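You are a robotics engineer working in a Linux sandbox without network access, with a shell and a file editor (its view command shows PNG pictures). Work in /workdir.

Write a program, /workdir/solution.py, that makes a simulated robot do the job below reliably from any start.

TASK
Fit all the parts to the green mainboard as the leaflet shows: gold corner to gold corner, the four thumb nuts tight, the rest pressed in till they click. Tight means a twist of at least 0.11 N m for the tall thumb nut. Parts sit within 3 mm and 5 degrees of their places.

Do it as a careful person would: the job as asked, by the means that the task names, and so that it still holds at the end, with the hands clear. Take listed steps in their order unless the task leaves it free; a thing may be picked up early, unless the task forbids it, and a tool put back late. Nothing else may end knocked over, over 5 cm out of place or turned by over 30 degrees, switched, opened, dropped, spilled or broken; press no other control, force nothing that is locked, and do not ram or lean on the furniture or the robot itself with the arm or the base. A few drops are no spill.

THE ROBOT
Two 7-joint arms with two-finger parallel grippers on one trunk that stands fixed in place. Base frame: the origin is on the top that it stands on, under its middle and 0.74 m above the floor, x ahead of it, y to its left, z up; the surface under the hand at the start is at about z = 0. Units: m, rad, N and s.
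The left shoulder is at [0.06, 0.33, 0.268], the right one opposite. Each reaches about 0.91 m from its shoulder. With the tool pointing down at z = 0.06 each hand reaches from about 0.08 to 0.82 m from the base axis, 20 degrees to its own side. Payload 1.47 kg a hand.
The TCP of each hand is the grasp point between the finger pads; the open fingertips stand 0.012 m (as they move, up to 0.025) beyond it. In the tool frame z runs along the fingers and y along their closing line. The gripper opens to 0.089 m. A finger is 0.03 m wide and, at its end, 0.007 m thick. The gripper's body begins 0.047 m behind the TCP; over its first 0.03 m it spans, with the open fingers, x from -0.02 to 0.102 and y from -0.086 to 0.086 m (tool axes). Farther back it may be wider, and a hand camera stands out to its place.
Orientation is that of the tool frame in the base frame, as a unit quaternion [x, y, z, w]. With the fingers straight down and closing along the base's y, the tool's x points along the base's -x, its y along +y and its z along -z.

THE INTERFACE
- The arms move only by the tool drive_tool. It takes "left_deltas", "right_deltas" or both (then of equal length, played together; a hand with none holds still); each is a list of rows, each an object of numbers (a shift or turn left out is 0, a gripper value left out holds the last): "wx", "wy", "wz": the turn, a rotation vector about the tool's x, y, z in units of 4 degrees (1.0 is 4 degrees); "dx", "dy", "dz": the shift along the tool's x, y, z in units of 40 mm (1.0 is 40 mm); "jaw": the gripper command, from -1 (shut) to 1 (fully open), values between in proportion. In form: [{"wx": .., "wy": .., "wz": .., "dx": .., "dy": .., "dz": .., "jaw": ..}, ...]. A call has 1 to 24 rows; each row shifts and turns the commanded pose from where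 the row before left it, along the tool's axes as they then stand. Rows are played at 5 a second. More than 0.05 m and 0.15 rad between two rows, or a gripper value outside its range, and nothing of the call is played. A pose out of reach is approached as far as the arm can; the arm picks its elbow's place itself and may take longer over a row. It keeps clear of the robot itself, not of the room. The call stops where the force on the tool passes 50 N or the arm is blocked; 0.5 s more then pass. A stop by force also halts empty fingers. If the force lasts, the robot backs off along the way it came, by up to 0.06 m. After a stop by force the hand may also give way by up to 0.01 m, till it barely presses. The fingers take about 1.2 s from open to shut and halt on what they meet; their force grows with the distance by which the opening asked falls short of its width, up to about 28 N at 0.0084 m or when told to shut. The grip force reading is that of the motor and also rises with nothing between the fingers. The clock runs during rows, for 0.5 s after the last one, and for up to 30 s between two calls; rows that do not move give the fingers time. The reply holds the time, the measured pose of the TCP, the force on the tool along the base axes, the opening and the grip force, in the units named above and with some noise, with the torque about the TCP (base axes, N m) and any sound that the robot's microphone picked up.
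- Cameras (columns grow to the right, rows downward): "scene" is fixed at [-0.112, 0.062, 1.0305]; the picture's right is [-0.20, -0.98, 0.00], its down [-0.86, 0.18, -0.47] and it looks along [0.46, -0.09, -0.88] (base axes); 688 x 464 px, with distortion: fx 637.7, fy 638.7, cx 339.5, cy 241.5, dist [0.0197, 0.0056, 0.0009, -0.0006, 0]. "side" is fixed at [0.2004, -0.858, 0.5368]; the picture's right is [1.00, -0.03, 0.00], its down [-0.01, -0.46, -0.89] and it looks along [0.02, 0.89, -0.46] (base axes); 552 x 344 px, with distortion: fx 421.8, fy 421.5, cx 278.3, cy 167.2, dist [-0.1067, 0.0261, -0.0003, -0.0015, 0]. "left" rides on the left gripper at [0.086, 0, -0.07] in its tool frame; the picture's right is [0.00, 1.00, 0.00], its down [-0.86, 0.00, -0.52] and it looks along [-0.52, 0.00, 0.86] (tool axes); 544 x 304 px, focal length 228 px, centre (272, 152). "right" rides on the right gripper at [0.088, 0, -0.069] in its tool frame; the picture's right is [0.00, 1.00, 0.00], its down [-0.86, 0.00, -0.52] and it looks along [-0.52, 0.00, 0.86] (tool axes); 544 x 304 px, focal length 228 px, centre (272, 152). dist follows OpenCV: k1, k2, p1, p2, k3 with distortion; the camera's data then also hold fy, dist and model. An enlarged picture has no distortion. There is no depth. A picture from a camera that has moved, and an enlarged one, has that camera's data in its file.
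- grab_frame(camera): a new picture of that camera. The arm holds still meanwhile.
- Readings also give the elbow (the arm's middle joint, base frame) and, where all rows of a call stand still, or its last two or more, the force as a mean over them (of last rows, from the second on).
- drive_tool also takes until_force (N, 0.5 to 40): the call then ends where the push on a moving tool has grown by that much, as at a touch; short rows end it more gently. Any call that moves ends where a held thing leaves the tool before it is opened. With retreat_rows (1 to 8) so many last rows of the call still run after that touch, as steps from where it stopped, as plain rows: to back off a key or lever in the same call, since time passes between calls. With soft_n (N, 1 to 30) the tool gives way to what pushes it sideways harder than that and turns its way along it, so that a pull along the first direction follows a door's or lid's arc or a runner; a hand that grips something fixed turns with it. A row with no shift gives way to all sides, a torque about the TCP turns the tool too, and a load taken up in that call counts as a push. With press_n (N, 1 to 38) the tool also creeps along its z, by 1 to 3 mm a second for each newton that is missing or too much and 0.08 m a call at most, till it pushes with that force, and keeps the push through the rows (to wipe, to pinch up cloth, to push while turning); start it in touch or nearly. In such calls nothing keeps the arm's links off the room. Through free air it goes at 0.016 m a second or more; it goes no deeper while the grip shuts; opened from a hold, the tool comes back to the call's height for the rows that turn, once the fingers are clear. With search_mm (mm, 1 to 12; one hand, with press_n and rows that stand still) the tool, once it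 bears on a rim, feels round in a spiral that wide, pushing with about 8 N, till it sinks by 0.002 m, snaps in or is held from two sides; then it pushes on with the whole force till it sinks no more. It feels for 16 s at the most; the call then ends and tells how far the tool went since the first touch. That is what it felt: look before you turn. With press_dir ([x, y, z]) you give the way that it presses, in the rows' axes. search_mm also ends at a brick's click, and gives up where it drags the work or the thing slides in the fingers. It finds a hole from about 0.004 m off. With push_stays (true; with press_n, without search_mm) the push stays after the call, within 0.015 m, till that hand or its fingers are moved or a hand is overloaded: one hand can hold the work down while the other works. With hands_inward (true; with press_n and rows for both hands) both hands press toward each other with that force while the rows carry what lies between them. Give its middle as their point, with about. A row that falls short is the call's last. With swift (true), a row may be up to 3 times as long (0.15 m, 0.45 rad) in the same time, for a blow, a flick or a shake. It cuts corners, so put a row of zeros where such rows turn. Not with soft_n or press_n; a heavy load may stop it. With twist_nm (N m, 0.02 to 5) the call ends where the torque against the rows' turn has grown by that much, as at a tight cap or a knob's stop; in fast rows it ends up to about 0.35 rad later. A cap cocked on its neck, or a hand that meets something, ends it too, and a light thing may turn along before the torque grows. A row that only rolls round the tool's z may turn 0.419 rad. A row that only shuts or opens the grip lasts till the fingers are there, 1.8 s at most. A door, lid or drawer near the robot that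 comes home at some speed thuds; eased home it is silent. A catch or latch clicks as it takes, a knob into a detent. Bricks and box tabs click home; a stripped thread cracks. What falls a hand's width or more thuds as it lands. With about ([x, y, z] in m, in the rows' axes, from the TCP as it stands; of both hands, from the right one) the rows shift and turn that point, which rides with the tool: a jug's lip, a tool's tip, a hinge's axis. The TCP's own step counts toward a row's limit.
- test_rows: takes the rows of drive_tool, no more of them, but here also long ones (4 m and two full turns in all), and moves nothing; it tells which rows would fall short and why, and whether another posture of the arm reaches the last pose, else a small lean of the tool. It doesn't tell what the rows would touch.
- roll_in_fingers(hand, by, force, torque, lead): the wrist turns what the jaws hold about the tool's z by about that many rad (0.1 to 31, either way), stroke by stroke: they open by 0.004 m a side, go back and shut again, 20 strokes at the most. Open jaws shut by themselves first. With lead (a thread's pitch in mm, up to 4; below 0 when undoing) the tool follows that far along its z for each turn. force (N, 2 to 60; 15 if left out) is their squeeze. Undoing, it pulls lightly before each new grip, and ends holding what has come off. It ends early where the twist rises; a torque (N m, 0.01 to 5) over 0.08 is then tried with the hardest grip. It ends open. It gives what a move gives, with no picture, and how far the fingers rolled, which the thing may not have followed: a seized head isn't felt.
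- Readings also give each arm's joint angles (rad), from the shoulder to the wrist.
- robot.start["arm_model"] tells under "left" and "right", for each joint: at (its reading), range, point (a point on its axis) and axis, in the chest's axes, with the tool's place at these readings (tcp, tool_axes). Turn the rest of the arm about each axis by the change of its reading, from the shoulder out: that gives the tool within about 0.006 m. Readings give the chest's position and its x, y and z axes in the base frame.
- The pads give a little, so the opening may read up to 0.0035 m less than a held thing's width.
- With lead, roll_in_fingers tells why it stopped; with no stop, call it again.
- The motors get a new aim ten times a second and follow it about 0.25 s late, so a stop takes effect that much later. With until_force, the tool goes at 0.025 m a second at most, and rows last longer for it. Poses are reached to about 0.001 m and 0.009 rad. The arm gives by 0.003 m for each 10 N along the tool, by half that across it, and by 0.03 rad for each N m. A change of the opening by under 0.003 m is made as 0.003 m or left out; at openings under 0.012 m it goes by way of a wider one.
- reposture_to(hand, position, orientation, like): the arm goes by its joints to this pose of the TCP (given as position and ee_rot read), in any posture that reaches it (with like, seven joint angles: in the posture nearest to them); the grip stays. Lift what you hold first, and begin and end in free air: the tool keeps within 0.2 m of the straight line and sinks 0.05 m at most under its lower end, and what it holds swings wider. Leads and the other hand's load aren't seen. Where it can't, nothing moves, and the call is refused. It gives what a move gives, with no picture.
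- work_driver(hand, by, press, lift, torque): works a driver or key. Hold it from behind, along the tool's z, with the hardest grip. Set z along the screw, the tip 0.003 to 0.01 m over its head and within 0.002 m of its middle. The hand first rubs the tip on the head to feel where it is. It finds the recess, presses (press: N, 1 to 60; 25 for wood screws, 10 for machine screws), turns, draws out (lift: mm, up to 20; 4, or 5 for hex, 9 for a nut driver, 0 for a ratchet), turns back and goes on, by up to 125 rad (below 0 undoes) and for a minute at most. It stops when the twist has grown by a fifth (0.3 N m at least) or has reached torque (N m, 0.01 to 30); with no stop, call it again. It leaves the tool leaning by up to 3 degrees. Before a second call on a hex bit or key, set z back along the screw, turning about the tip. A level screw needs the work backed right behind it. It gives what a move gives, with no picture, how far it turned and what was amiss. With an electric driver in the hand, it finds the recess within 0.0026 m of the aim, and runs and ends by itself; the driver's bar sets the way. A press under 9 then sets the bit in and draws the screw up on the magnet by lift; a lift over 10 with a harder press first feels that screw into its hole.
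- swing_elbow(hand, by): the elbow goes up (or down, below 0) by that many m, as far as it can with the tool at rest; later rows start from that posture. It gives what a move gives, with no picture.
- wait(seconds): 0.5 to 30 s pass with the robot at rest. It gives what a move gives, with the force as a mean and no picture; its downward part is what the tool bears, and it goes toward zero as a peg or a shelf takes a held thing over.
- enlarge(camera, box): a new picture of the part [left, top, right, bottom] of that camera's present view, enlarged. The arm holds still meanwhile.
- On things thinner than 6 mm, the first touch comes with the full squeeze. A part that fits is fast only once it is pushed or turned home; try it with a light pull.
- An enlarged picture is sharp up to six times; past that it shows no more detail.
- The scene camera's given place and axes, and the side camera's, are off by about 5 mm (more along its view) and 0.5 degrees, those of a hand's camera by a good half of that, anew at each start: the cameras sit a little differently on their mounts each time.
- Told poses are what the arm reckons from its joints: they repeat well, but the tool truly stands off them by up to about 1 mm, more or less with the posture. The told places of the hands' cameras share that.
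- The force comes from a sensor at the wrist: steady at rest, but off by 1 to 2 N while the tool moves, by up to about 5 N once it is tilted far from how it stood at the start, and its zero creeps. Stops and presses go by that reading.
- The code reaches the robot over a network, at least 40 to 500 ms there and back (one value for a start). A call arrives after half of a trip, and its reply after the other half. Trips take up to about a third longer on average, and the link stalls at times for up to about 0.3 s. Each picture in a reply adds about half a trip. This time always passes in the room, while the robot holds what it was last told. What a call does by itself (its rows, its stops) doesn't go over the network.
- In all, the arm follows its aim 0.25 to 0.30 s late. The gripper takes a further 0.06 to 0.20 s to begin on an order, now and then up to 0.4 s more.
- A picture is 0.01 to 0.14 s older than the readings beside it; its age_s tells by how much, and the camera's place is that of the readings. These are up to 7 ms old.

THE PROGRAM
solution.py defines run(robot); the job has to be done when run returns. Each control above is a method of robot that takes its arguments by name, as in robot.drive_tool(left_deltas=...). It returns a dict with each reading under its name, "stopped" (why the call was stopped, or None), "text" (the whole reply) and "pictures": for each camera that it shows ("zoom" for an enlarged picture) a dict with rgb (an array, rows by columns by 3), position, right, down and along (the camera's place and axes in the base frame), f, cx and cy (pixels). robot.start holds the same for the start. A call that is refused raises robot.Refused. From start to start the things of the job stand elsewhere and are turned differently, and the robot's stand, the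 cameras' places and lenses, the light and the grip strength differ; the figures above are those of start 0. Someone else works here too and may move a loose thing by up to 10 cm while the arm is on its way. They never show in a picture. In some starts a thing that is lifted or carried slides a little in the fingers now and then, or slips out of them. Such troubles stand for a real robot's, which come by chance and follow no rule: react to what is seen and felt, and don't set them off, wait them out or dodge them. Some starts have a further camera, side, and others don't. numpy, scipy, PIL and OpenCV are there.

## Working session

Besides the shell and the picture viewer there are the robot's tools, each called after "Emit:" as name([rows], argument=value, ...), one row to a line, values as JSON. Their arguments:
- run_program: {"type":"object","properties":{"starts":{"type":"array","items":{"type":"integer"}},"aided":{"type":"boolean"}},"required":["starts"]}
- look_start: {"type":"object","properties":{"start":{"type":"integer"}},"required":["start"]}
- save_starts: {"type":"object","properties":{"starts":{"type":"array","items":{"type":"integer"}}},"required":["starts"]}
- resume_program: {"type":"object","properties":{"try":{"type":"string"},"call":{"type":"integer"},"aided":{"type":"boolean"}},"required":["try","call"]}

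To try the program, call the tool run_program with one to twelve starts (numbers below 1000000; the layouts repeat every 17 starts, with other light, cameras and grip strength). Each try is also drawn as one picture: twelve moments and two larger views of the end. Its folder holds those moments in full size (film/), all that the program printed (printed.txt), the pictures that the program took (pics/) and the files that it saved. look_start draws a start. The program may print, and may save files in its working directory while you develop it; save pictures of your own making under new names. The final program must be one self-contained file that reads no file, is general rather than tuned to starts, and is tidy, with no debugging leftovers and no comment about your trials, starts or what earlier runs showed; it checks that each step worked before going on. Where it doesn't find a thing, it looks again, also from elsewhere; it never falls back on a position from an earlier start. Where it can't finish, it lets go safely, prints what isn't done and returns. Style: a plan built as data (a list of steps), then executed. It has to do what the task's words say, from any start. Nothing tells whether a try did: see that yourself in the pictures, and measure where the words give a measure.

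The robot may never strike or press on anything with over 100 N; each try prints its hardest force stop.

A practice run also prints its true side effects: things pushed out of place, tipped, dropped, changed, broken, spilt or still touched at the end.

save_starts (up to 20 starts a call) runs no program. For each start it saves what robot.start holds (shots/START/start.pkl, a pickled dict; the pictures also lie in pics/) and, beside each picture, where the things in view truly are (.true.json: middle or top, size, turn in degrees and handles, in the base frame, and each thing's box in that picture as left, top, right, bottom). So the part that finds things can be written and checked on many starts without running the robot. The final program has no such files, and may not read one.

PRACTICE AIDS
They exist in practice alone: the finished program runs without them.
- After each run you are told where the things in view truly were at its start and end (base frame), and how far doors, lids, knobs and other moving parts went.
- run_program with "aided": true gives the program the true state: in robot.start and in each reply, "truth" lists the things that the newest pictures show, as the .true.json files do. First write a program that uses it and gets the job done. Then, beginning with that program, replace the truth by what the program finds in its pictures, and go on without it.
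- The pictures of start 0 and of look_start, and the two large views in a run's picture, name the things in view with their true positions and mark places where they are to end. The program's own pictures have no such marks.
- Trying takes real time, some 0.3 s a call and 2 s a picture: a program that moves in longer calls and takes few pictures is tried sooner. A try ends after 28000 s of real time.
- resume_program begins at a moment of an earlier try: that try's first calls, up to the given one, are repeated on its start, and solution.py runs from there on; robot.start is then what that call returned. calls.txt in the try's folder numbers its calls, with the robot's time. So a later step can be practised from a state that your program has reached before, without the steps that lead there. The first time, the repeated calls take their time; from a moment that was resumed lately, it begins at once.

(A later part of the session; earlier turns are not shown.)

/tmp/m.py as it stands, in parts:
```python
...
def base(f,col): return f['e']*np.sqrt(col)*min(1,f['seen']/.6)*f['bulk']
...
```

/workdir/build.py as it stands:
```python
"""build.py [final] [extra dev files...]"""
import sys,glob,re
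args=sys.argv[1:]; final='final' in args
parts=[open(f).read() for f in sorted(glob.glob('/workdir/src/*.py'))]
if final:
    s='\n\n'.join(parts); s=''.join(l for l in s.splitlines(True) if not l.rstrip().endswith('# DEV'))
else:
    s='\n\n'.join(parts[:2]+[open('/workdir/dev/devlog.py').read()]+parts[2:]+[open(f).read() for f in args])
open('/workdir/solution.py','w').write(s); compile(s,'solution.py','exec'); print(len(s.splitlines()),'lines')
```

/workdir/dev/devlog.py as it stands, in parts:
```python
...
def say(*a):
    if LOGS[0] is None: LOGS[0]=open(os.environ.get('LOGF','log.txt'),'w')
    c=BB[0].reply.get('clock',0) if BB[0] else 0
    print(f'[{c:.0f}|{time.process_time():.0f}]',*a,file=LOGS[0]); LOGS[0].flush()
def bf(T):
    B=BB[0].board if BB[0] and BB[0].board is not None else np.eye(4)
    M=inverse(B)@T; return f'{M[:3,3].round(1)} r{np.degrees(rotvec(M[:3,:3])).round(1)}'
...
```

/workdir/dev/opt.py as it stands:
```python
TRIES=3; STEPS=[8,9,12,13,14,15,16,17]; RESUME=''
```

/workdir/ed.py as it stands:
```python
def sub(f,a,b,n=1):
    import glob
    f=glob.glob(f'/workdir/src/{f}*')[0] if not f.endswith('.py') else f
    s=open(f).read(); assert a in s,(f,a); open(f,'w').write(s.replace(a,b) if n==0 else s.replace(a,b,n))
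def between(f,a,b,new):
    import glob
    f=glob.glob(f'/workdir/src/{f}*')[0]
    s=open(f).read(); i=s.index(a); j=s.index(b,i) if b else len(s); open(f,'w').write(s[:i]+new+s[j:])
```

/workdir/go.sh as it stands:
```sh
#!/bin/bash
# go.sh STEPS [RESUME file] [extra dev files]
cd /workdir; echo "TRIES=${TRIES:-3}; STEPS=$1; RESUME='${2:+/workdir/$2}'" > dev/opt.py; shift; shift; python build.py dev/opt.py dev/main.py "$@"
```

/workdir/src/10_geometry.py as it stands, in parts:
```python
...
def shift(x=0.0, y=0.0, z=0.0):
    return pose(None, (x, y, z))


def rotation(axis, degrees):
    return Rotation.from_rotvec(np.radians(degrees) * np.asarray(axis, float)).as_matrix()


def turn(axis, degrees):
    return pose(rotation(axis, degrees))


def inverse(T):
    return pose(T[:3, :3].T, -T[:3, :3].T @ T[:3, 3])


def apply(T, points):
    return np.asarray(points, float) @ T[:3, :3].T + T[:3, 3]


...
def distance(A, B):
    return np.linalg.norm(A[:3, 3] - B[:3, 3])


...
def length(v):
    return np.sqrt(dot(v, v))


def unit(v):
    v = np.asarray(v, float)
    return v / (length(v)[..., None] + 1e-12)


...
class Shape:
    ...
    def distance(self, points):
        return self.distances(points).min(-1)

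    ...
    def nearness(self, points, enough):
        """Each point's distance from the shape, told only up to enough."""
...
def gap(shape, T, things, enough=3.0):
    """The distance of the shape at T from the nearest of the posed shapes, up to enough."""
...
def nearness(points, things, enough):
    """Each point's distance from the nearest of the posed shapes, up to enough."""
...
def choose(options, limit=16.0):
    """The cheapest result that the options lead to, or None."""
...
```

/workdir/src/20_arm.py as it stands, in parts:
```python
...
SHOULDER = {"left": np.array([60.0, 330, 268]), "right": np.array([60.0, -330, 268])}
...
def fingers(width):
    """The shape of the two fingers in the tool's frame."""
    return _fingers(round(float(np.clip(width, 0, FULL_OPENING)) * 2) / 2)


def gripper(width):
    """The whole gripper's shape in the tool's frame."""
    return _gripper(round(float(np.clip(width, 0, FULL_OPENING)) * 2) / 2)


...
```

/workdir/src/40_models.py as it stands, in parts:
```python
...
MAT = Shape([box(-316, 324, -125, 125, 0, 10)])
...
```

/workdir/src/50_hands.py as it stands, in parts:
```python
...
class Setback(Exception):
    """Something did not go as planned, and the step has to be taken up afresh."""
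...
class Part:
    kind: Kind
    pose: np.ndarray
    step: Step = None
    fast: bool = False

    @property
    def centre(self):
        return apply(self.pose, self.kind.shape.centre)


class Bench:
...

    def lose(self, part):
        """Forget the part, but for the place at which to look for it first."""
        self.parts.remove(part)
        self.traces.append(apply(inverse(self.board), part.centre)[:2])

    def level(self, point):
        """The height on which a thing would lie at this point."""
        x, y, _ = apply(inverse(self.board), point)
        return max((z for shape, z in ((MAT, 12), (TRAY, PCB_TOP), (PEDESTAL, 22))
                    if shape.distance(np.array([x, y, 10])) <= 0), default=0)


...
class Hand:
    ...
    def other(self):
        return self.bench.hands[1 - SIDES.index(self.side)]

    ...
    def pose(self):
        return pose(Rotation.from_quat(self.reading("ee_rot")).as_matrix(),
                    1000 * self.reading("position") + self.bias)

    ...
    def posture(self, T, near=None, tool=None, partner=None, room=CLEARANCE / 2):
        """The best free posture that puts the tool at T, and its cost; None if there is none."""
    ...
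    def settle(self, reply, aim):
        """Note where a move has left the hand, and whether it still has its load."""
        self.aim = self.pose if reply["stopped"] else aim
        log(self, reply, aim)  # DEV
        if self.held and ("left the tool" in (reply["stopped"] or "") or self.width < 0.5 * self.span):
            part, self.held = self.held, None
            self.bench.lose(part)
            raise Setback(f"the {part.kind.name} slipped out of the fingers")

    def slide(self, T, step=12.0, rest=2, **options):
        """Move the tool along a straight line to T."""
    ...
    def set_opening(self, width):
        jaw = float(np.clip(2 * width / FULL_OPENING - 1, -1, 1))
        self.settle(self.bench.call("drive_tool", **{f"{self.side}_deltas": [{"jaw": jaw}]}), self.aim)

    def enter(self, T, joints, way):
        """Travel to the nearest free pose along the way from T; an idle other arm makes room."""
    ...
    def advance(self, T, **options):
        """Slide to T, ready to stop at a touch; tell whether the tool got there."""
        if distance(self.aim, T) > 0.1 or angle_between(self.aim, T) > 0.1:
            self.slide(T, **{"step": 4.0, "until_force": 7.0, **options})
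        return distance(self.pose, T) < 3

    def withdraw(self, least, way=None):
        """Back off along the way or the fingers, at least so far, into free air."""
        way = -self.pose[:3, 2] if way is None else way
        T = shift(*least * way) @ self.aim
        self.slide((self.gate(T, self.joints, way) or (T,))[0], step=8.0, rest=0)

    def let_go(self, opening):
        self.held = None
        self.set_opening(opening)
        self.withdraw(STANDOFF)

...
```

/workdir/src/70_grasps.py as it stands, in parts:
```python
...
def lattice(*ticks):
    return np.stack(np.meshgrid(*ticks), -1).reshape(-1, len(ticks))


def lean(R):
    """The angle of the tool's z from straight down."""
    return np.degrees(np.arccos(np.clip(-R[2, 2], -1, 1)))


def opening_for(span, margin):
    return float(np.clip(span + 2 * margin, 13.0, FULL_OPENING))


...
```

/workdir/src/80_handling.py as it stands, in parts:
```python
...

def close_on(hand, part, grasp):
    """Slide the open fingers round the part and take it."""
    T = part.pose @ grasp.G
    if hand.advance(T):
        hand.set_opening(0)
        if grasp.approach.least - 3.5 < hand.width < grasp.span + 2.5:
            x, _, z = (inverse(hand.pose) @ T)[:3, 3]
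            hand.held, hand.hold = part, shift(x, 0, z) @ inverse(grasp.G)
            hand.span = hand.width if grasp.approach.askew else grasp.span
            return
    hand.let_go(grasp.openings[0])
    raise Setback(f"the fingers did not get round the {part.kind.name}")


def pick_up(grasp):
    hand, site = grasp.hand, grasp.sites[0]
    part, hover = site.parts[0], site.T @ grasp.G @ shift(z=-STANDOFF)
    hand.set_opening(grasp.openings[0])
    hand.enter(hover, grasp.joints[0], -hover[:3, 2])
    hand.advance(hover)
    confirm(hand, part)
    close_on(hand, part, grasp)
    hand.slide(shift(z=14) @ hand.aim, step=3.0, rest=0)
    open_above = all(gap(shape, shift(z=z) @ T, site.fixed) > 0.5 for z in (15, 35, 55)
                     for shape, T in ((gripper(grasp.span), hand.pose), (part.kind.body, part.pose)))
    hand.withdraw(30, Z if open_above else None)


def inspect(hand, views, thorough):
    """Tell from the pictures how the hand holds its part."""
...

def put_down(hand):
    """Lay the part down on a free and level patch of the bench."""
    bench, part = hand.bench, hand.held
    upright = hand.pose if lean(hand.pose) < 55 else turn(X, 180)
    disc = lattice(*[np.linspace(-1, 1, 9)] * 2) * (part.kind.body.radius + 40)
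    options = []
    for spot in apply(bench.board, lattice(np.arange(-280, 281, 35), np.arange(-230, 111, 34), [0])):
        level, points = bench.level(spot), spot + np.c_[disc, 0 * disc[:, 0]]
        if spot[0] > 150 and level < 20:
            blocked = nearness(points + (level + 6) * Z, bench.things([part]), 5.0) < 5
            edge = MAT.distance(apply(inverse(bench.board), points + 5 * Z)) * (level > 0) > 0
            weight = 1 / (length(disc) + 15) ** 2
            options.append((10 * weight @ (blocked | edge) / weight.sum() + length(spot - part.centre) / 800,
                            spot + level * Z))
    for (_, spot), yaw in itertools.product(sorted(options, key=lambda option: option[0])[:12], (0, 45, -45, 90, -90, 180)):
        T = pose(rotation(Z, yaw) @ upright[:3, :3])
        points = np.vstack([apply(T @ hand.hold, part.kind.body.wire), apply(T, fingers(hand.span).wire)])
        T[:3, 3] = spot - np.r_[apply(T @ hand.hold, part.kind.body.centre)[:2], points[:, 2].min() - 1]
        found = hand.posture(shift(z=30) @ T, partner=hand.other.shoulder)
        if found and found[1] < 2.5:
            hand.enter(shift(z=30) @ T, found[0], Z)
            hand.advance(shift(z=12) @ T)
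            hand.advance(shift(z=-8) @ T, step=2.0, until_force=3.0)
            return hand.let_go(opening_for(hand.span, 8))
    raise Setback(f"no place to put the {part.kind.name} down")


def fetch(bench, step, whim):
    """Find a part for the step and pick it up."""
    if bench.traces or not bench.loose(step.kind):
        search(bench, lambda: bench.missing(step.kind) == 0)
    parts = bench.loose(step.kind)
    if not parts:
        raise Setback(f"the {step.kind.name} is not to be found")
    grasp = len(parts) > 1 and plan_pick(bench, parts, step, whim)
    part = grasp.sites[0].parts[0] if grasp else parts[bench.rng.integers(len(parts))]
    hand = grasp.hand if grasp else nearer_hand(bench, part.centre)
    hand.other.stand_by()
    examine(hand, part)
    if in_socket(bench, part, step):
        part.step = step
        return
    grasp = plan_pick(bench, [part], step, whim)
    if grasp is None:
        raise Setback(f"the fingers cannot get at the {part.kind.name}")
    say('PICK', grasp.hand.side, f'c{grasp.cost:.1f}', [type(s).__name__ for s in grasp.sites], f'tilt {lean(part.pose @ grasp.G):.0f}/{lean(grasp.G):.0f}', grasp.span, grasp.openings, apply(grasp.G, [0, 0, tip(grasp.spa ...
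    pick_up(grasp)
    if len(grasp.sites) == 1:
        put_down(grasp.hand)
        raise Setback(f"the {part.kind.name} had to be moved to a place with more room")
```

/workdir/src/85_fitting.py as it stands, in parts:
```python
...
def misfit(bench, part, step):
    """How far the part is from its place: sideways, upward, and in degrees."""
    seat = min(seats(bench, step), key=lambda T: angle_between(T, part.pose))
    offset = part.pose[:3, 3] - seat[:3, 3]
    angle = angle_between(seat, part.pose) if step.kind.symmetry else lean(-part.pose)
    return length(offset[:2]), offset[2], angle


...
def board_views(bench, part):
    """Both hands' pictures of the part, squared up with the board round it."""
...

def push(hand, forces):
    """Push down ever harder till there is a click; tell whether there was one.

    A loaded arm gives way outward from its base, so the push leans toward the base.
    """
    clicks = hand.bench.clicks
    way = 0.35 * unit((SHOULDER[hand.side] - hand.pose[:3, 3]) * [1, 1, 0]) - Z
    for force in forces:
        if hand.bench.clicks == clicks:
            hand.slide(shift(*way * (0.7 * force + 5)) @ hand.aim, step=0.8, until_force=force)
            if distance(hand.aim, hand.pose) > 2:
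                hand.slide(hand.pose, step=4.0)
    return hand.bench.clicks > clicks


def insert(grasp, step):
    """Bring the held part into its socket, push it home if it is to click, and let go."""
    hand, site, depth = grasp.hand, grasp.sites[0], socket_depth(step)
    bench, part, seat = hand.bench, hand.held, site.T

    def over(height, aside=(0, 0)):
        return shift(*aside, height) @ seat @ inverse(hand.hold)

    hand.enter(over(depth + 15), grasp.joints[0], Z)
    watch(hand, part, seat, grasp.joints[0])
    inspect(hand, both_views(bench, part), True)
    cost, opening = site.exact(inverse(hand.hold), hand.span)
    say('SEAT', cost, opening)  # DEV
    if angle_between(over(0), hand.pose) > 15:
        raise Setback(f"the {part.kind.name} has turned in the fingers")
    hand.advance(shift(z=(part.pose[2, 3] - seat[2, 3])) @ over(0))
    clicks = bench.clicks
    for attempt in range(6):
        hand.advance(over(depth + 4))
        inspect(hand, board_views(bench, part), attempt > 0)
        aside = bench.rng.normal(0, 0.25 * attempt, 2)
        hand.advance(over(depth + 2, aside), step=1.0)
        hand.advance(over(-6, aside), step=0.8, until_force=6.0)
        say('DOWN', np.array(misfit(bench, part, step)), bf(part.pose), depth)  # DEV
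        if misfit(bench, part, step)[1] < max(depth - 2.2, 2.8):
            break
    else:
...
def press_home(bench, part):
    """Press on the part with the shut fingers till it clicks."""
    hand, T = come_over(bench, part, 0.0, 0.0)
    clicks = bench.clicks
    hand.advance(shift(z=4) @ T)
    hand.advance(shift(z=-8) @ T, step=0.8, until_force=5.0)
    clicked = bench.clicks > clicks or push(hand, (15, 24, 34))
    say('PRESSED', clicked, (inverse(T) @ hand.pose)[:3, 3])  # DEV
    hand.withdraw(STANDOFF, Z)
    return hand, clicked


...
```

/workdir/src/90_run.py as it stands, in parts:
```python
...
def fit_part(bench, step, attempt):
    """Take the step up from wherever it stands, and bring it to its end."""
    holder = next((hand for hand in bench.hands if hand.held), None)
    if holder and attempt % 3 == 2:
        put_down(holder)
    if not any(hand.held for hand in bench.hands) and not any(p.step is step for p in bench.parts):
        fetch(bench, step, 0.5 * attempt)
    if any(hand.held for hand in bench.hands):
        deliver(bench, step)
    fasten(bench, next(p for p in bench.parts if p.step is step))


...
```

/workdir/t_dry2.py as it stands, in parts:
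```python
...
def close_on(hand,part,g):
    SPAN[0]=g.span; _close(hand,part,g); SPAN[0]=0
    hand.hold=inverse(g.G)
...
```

```bash
cd /workdir; cat ed.py; grep -h "clock" runs/017_start*/printed.txt; cat > /tmp/e.py <<'EOF'
from ed import *
between('85','def push(hand, forces):','def insert(grasp, step):','''def push(hand, forces, floor):
    """Push down ever harder, to the floor at most, till there is a click; tell whether there was.

    A loaded arm gives way outward from its base, so the push leans toward the base.
    """
    clicks = hand.bench.clicks
    inward = unit((SHOULDER[hand.side] - hand.pose[:3, 3]) * [1, 1, 0])
    for force in forces:
        if hand.bench.clicks == clicks:
            way = 0.25 * force * inward - (max(hand.pose[2, 3] - floor, 0) + 0.7 * force + 3) * Z
            hand.slide(shift(*way) @ hand.aim, step=0.8, until_force=force)
            if distance(hand.aim, hand.pose) > 2:
                hand.slide(hand.pose, step=4.0)
    return hand.bench.clicks > clicks


''')
between('85','    for attempt in range(6):\n        hand.advance(over(depth + 4))','    part.step = step\n    hand.let_go','''    for attempt in range(5):
        hand.advance(over(depth + 4))
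        inspect(hand, board_views(bench, part), attempt > 0)
        aside = bench.rng.normal(0, 0.2 * attempt, 2)
        hand.advance(over(depth + 2, aside), step=1.0)
        hand.advance(over(-6, aside), step=0.8, until_force=6.0)
        say('DOWN', np.array(misfit(bench, part, step)), bf(part.pose), depth)  # DEV
        if step.fastening == "click":
            forces = (15, 22, 29)[:2 + (attempt > 1)]
            part.fast = bench.clicks > clicks or push(hand, forces, over(0)[2, 3])
            say('PUSHED', part.fast, np.array(misfit(bench, part, step)))  # DEV
            if part.fast:
                break
            inspect(hand, board_views(bench, part), True)
        if misfit(bench, part, step)[1] < max(depth - 2.2, 2.8):
            break
    else:
        hand.withdraw(20, Z)
        raise Setback(f"the {part.kind.name} does not go in")
''')
sub('85','push(hand, (15, 24, 34))','push(hand, (15, 24, 34), T[2, 3] - max(misfit(bench, part, part.step)[1], 0))')
between('80','def close_on(hand, part, grasp):','def pick_up(grasp):','''def close_on(hand, part, grasp):
    """Slide the open fingers round the part and take it.

    If it is only to be moved, any firm hold will do.
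    """
    T, least, casual = part.pose @ grasp.G, grasp.approach.least, len(grasp.sites) == 1
    if hand.advance(T):
        hand.set_opening(0)
        if (0.6 * least if casual else least - 3.5) < hand.width < grasp.span + 2.5 + 5 * casual:
            x, _, z = (inverse(hand.pose) @ T)[:3, 3]
            hand.held, hand.hold = part, shift(x, 0, z) @ inverse(grasp.G)
            hand.span = hand.width if casual else grasp.span
            return
        part.misses += hand.width < 2
    hand.let_go(grasp.openings[0])
    if part.misses > 1 and part is not hand.other.held:
        hand.bench.lose(part, mirage=True)
    raise Setback(f"the fingers did not get round the {part.kind.name}")


''')
sub('50','    fast: bool = False\n','    fast: bool = False\n    misses: int = 0\n')
between('50','    def lose(self, part):','    def level(','''    def lose(self, part, mirage=False):
        """Forget the part, but for the place at which to look for it first, or not to see it again."""
        self.parts.remove(part)
        self.traces.append(apply(inverse(self.board), part.centre)[:2])
        self.mirages += [(part.kind, part.centre)] * mirage

''')
sub('64','''        bench.lose(part)
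        bench.mirages.append((part.kind, part.centre))
''','''        bench.lose(part, mirage=True)
''')
sub('90','    if holder and attempt % 3 == 2:','    if holder and (attempt % 3 == 2 or holder.held.kind is not step.kind):')
between('80','def put_down(hand):','def fetch(','''def put_down(hand):
    """Lay the part down on a free and level patch of the bench."""
    bench, part = hand.bench, hand.held
    body, things = part.kind.body, bench.things([part])
    upright = hand.pose if lean(hand.pose) < 55 else turn(X, 180)
    disc = lattice(*[np.linspace(-1, 1, 9)] * 2) * (body.radius + 40)

    def laying(spot, level, yaw, cost):
        yield cost
        T = pose(rotation(Z, yaw) @ upright[:3, :3])
        points = np.vstack([apply(T @ hand.hold, body.wire), apply(T, fingers(hand.span).wire)])
        T[:3, 3] = spot - np.r_[apply(T @ hand.hold, body.centre)[:2], points[:, 2].min() - level - 1]
        above = shift(z=5) @ T
        room = min(gap(body, above @ hand.hold, things, 5.0), gap(gripper(hand.span + 16), above, things, 5.0))
        yield cost + 5 - room if room > 2 else np.inf
        found = hand.posture(shift(z=30) @ T, partner=hand.other.shoulder)
        if found:
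            yield SimpleNamespace(cost=cost + 5 - room + found[1], T=T, joints=found[0])

    options = []
    for spot in apply(bench.board, lattice(np.arange(-280, 456, 35), np.arange(-230, 111, 34), [0])):
        level, points = bench.level(spot), spot + np.c_[disc, 0 * disc[:, 0]]
        if spot[0] > 150 and level < 20:
            blocked = nearness(points + (level + 6) * Z, things, 5.0) < 5
            edge = MAT.distance(apply(inverse(bench.board), points + 5 * Z)) * (level > 0) > 0
            weight = 1 / (length(disc) + 15) ** 2
            cost = 10 * weight @ (blocked | edge) / weight.sum() + length(spot - part.centre) / 800
            options += [laying(spot, level, yaw, cost + abs(yaw) / 400) for yaw in range(-135, 181, 45)]
    best = choose(options)
    if best is None:
        raise Setback(f"no place to put the {part.kind.name} down")
    say('LAY', f'{best.cost:.1f}', bf(best.T))  # DEV
    hand.enter(shift(z=30) @ best.T, best.joints, Z)
    hand.advance(shift(z=12) @ best.T)
    hand.advance(shift(z=-8) @ best.T, step=2.0, until_force=3.0)
    hand.let_go(opening_for(hand.span, 8))


''')
EOF
PYTHONPATH=. python /tmp/e.py; cat /tmp/m.py; cat /tmp/v.py; cat t_merit.py; cat t_cand.py
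```

```text
def sub(f,a,b,n=1):
    import glob
    f=glob.glob(f'/workdir/src/{f}*')[0] if not f.endswith('.py') else f
    s=open(f).read(); assert a in s,(f,a); open(f,'w').write(s.replace(a,b) if n==0 else s.replace(a,b,n))
def between(f,a,b,new):
    import glob
    f=glob.glob(f'/workdir/src/{f}*')[0]
    s=open(f).read(); i=s.index(a); j=s.index(b,i) if b else len(s); open(f,'w').write(s[:i]+new+s[j:])
failed [12, 14, 15, 16, 17] clock 1287.4 cpu 111
failed [12, 14, 15, 16, 17] clock 991.7 cpu 116
failed [12, 14, 15, 16] clock 1060.9 cpu 133
failed [9, 12, 14, 15, 16] clock 1210.8 cpu 147
failed [12, 14, 15, 16] clock 957.1 cpu 142
failed [12, 14, 15, 16] clock 1275.8 cpu 134
exec(open('lib.py').read())
F=pickle.load(open('v/feat.pkl','rb'))
def base(f,col): return f['e']*np.sqrt(col)*min(1,f['seen']/.6)*f['bulk']
def arith(f): c=np.array(list(f['cols'].values())).reshape(-1,2); return c[:,0].sum()/(c[:,1].sum()+.5)
def geo_(f,p=.5,eps=.04):
    c=np.array(list(f['cols'].values())).reshape(-1,2); w=c[:,1]**p
    if w.sum()==0: return 0
    return np.exp(w@np.log(eps+(1-eps)*c[:,0]/(c[:,1]+1e-9))/w.sum())*c[:,1].sum()/(c[:,1].sum()+.5)
def report(name,fn):
    print(name)
    for k,kind in enumerate(KINDS):
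        t=np.sort([fn(f) for f in F if f['k']==k and f['true']]); fa=np.sort([max([fn(f) for f in F if f['k']==k and not f['true'] and f['st']==st],default=0) for st in range(17,34)])[::-1]
        print(f'  {kind.name[:8]:8} true',(100*t[:4]).round().astype(int),'med',int(100*np.median(t)),' false',(100*fa[:4]).round().astype(int))
if __name__=='__main__':
    report('now',lambda f:base(f,arith(f)))
    report('geo',lambda f:base(f,geo_(f)))
exec(open('/tmp/m.py').read().split("if __name__")[0])
fn=eval(sys.argv[1]); rows=[]; TV={}
for k in map(int,sys.argv[2].split(',')):
    fa=sorted([max([f for f in F if f['k']==k and not f['true'] and f['st']==st],key=fn,default=None) for st in range(17,34)],key=lambda f:-fn(f) if f else 0)[:10]
    t=sorted([f for f in F if f['k']==k and f['true']],key=fn)[:4]; ims=[]
    for f in fa+t:
        if f is None: ims.append(np.zeros((120,120,3),np.uint8)); continue
        if f['st'] not in TV: TV[f['st']]=tiles_of(f['st'])[1]
        sh=KINDS[k].shape; v=crop(TV[f['st']][f['i']],apply(f['T'],sh.centre),3.4*sh.radius,120)
        ims.append(label(overlay(v,[(sh,f['T'],(0,255,0) if f['true'] else (0,0,255),60)],r=6),f"{fn(f):.2f} {f['st']%17}"))
    rows.append(np.hstack(ims))
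cv2.imwrite('v/a.png',np.vstack(rows))
exec(open('lib.py').read())
def feats(shape,T,view,others):
    tr=Tracing(view,shape,T,others,300); e=tr.agreement(T)/(tr.weight.sum()+1); seen=tr.weight.sum()/tr.whole
    points,names,weight=shape.patches(apply(inverse(T),view.eye),150); P=apply(T,points); weight=weight*view.shows(P,others)
    cols={n:(weight[names==n]@view.looks(P[names==n],n),weight[names==n].sum()) for n in set(names)}
    uv=np.clip(view.project(P),0,view.size-1); c,r=uv.round().astype(int).T
    gx,gy=view.slopes; g=np.sqrt(dot(gx[r,c],gx[r,c])+dot(gy[r,c],gy[r,c]))
    # oriented agreement
    off,q,_=tr.match(T,.5); near=np.exp(-.5*(off/max(.5*tr.scale,1.1))**2)*q
    return dict(e=e,seen=seen,cols=cols,bulk=shape.bulk(apply(inverse(T),view.eye)),hsv=view.hsv[r,c],names=names,w=weight,g=g,local=points,near=near,ew=tr.weight,el=tr.local)
if __name__=='__main__':
    out=[]
    for st,s,c in pickle.load(open('v/cand.pkl','rb')):
        B,vs=tiles_of(st); b=restore(s)
        for _,k,true,i,T,j in c:
            out.append(dict(st=st,k=k,true=true,i=i,T=T,**feats(KINDS[k].shape,T,vs[i],b.things([b.parts[j]] if true else []))))
    pickle.dump(out,open('v/feat.pkl','wb'))
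"""collect true and false candidates in the scene tiles -> v/cand.pkl"""
exec(open('lib.py').read())
def one(st):
    B,vs=tiles_of(st); L=leaflet_from_above(vs[0],B)
    class R: start=geo.start(st%17)
    b=Bench(R); BB[0]=b; b.furnish(B,(LEAFLET,L)); tr=truth.things(st%17); out=[]
    scan(b,vs[1:],SURE); good=[]
    for p in b.parts:
        d=min([np.linalg.norm(1000*np.array(x['centre'])-p.centre) for x in tr if x['name']==TN.get(p.kind.name,p.kind.name)],default=0)
        if d<14: good.append(p)
    b.parts=good
    for p in good:
        oth=b.things([p]); i=max(range(1,len(vs)),key=lambda i:merit(p.kind.shape,p.pose,[vs[i]],oth)); out.append((st,KINDS.index(p.kind),True,i,p.pose,good.index(p)))
    global merit
    m0=merit; known=[t for t in b.things() if t[0] not in (MAT,HOLDERS)]
    charts=[Chart(view,looked_at(view,20),170,pitch).cover(known) for pitch in (1.2,2.) for view in vs[1:]]
    for kind in KINDS:
        if kind in (NARROW_SINK,NUT): charts=[c.cover([(HOLDERS,B)]) for c in charts]
        def spy(shape,T,views,others):
            c=apply(T,shape.centre)
            if all(np.linalg.norm(1000*np.array(x['centre'])-c)>22 for x in tr if x['name']==TN.get(kind.name,kind.name)): out.append((st,KINDS.index(kind),False,vs.index(views[0]),T,None))
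            return 0
        merit=spy; best_sighting(b,kind,charts); merit=m0
    return st,state(b),out
if __name__=='__main__':
    from multiprocessing import Pool
    pickle.dump(Pool(2).map(one,range(17,34),1),open('v/cand.pkl','wb'))
```

```bash
cd /workdir; cat t_dry2.py; timeout 500 python t_dry2.py 'runs/014*45' '[12,16]' 2>&1 | tail -30
```

```text
"""dry run of the manipulation with perfect vision: t_dry2.py 'runs/014*' [step indices]"""
exec(open('fake.py').read())
import traceback,io,contextlib
fit=lambda shape,T,*a,**k:T
judge=lambda *a,**k:(.9,.9,.9)
polish=lambda shape,T,*a,**k:(.9,T)
pinpoint=lambda *a,**k:.9
SPAN=[0]; _close=close_on
def close_on(hand,part,g):
    SPAN[0]=g.span; _close(hand,part,g); SPAN[0]=0
    hand.hold=inverse(g.G)
class F2(Fake):
    def drive_tool(s,**k):
        h=[h for h in BB[0].hands if h.side+'_deltas' in k][0]; rows=k[h.side+'_deltas']; stop=None; text=''
        if 'jaw' in rows[0]:
            s.w[h.side]=max((rows[0]['jaw']+1)*44.5,SPAN[0] if rows[0]['jaw']==-1 else 0); s.t+=1.5; return s.rep()
        T=shift(*-h.bias)@h.aim; uf=k.get('until_force',0)
        for r in rows:
            T=T@step_pose(np.array([r.get(n,0) for n in ('dx','dy','dz','wx','wy','wz')])*[40,40,40,*np.radians([4,4,4])]); s.t+=.2
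        if uf>10: return s.rep(stopped='touch',text='heard: snap')
        if uf==6: T[2,3]+=6; stop='touch'
        if uf==5: T[2,3]+=8; stop='touch'
        if uf==3: T[2,3]+=7; stop='touch'
        q=postures(h.side,T,720,0.02)
        if not len(q): raise s.Refused('reach')
        s.q[h.side]=q[((q-s.q[h.side])**2).sum(1).argmin()]
        return s.rep(stopped=stop)
    def roll_in_fingers(s,**k): s.t+=100; return s.rep(stopped='the twist at the wrist rose to the torque asked for')
def one(d):
    st=int(d.split('start')[1]); r=F2(st%17); s=pickle.load(open(glob.glob(d+'/*_end.pkl')[0],'rb'))
    for h in SIDES: r.q[h]=np.array(s['reply'][h+'_joint angles'])
    r.start.update(r.rep(pictures=r.start['pictures'])); b=restore(s,r)
    for h in b.hands: h.aim=h.pose
    out=[]; global say
    def say(*a):
        if a[0] in('PICK','TAKE','SETBACK','MEET') or a[0]=='VIEW' and float(a[2])>4.5: msg.append(' '.join(map(str,a)).replace("'",''))
    for i,step in enumerate(PLAN):
        msg=[]; t=time.process_time(); t0=r.t
        if len(sys.argv)>2 and str(i) not in sys.argv[2:]:
            p=b.loose(step.kind)[0]; p.step=step; p.pose=seats(b,step)[0]; continue
        try:
            with contextlib.redirect_stdout(io.StringIO()): ok=persevere(b,lambda a:fit_part(b,step,a))
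        except Exception: return out+[traceback.format_exc()[-900:]]
        t=time.process_time()-t
        if not ok or t>12 or any('SETB' in m for m in msg) or os.environ.get('ALL'): out.append(f'{st%17:2} {i} {step.kind.name[:6]} {"ok" if ok else "FAILED"} cpu{t:.0f} sim{r.t-t0:.0f} '+' | '.join(msg)[:420])
        if not ok:
            for h in b.hands: h.held=None
            p=([p for p in b.parts if p.step is step]+b.loose(step.kind))[0]; p.step=step; p.pose=seats(b,step)[0]
    return out+[f'{st%17} sim {r.t:.0f} calls {r.n}']
if __name__=='__main__':
    from multiprocessing import Pool
    for r in Pool(2).imap(one,sorted(glob.glob(sys.argv[1]))): print('\n'.join(r))
11 sim 0 calls 1
```

```bash
cd /workdir; ALL=1 timeout 500 python t_dry2.py 'runs/014*4[45]' 12 14 16 2>&1 | tail -30; ./go.sh '[12,14,15,16,17]' ''
```

```text
10 12 securi ok cpu6 sim74 PICK left c7.0 [Site, Sharing] tilt 31/150 18.7 [30.7, 28.7] [ 0. 12. 19.] | TAKE c1.0 tilt 0 18.7 [ 0.  -8.  21.4] | MEET 4.3 [-276.7   38.8  146.5] r[35.2 72.9 56. ]
10 14 beeper ok cpu1 sim46 PICK right c0.6 [Site, Site] tilt 1/0 16.0 [28.0, 25.0] [ 0.  0. 10.]
10 16 graphi ok cpu1 sim41 PICK left c1.1 [Site, Site] tilt 1/0 15.0 [27.0, 24.0] [ 1.5  0.  46.6]
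10 sim 161 calls 100
11 12 securi ok cpu4 sim78 PICK left c5.6 [Site, Sharing] tilt 2/90 18.7 [30.7, 28.7] [ 0. -2.  7.] | TAKE c1.5 tilt 0 9.6 [ 1.87  0.   26.2 ] | MEET 2.6 [209.1 -61.1 219. ] r[35.2 35.1 84.7]
11 14 beeper ok cpu4 sim66 PICK left c6.5 [Site, Site] tilt 63/30 16.0 [28.0, 25.0] [ 9.27 -2.48 10.  ]
11 16 graphi ok cpu4 sim75 PICK left c5.3 [Site, Sharing] tilt 11/90 62.0 [74.0, 72.0] [36. -5. 31.] | TAKE c1.1 tilt 0 15.0 [ 1.5  0.  44.4] | MEET 3.2 [213.3 -87.4 201.6] r[ 28.4  48.9 123.7]
11 sim 219 calls 129
2554 lines
```

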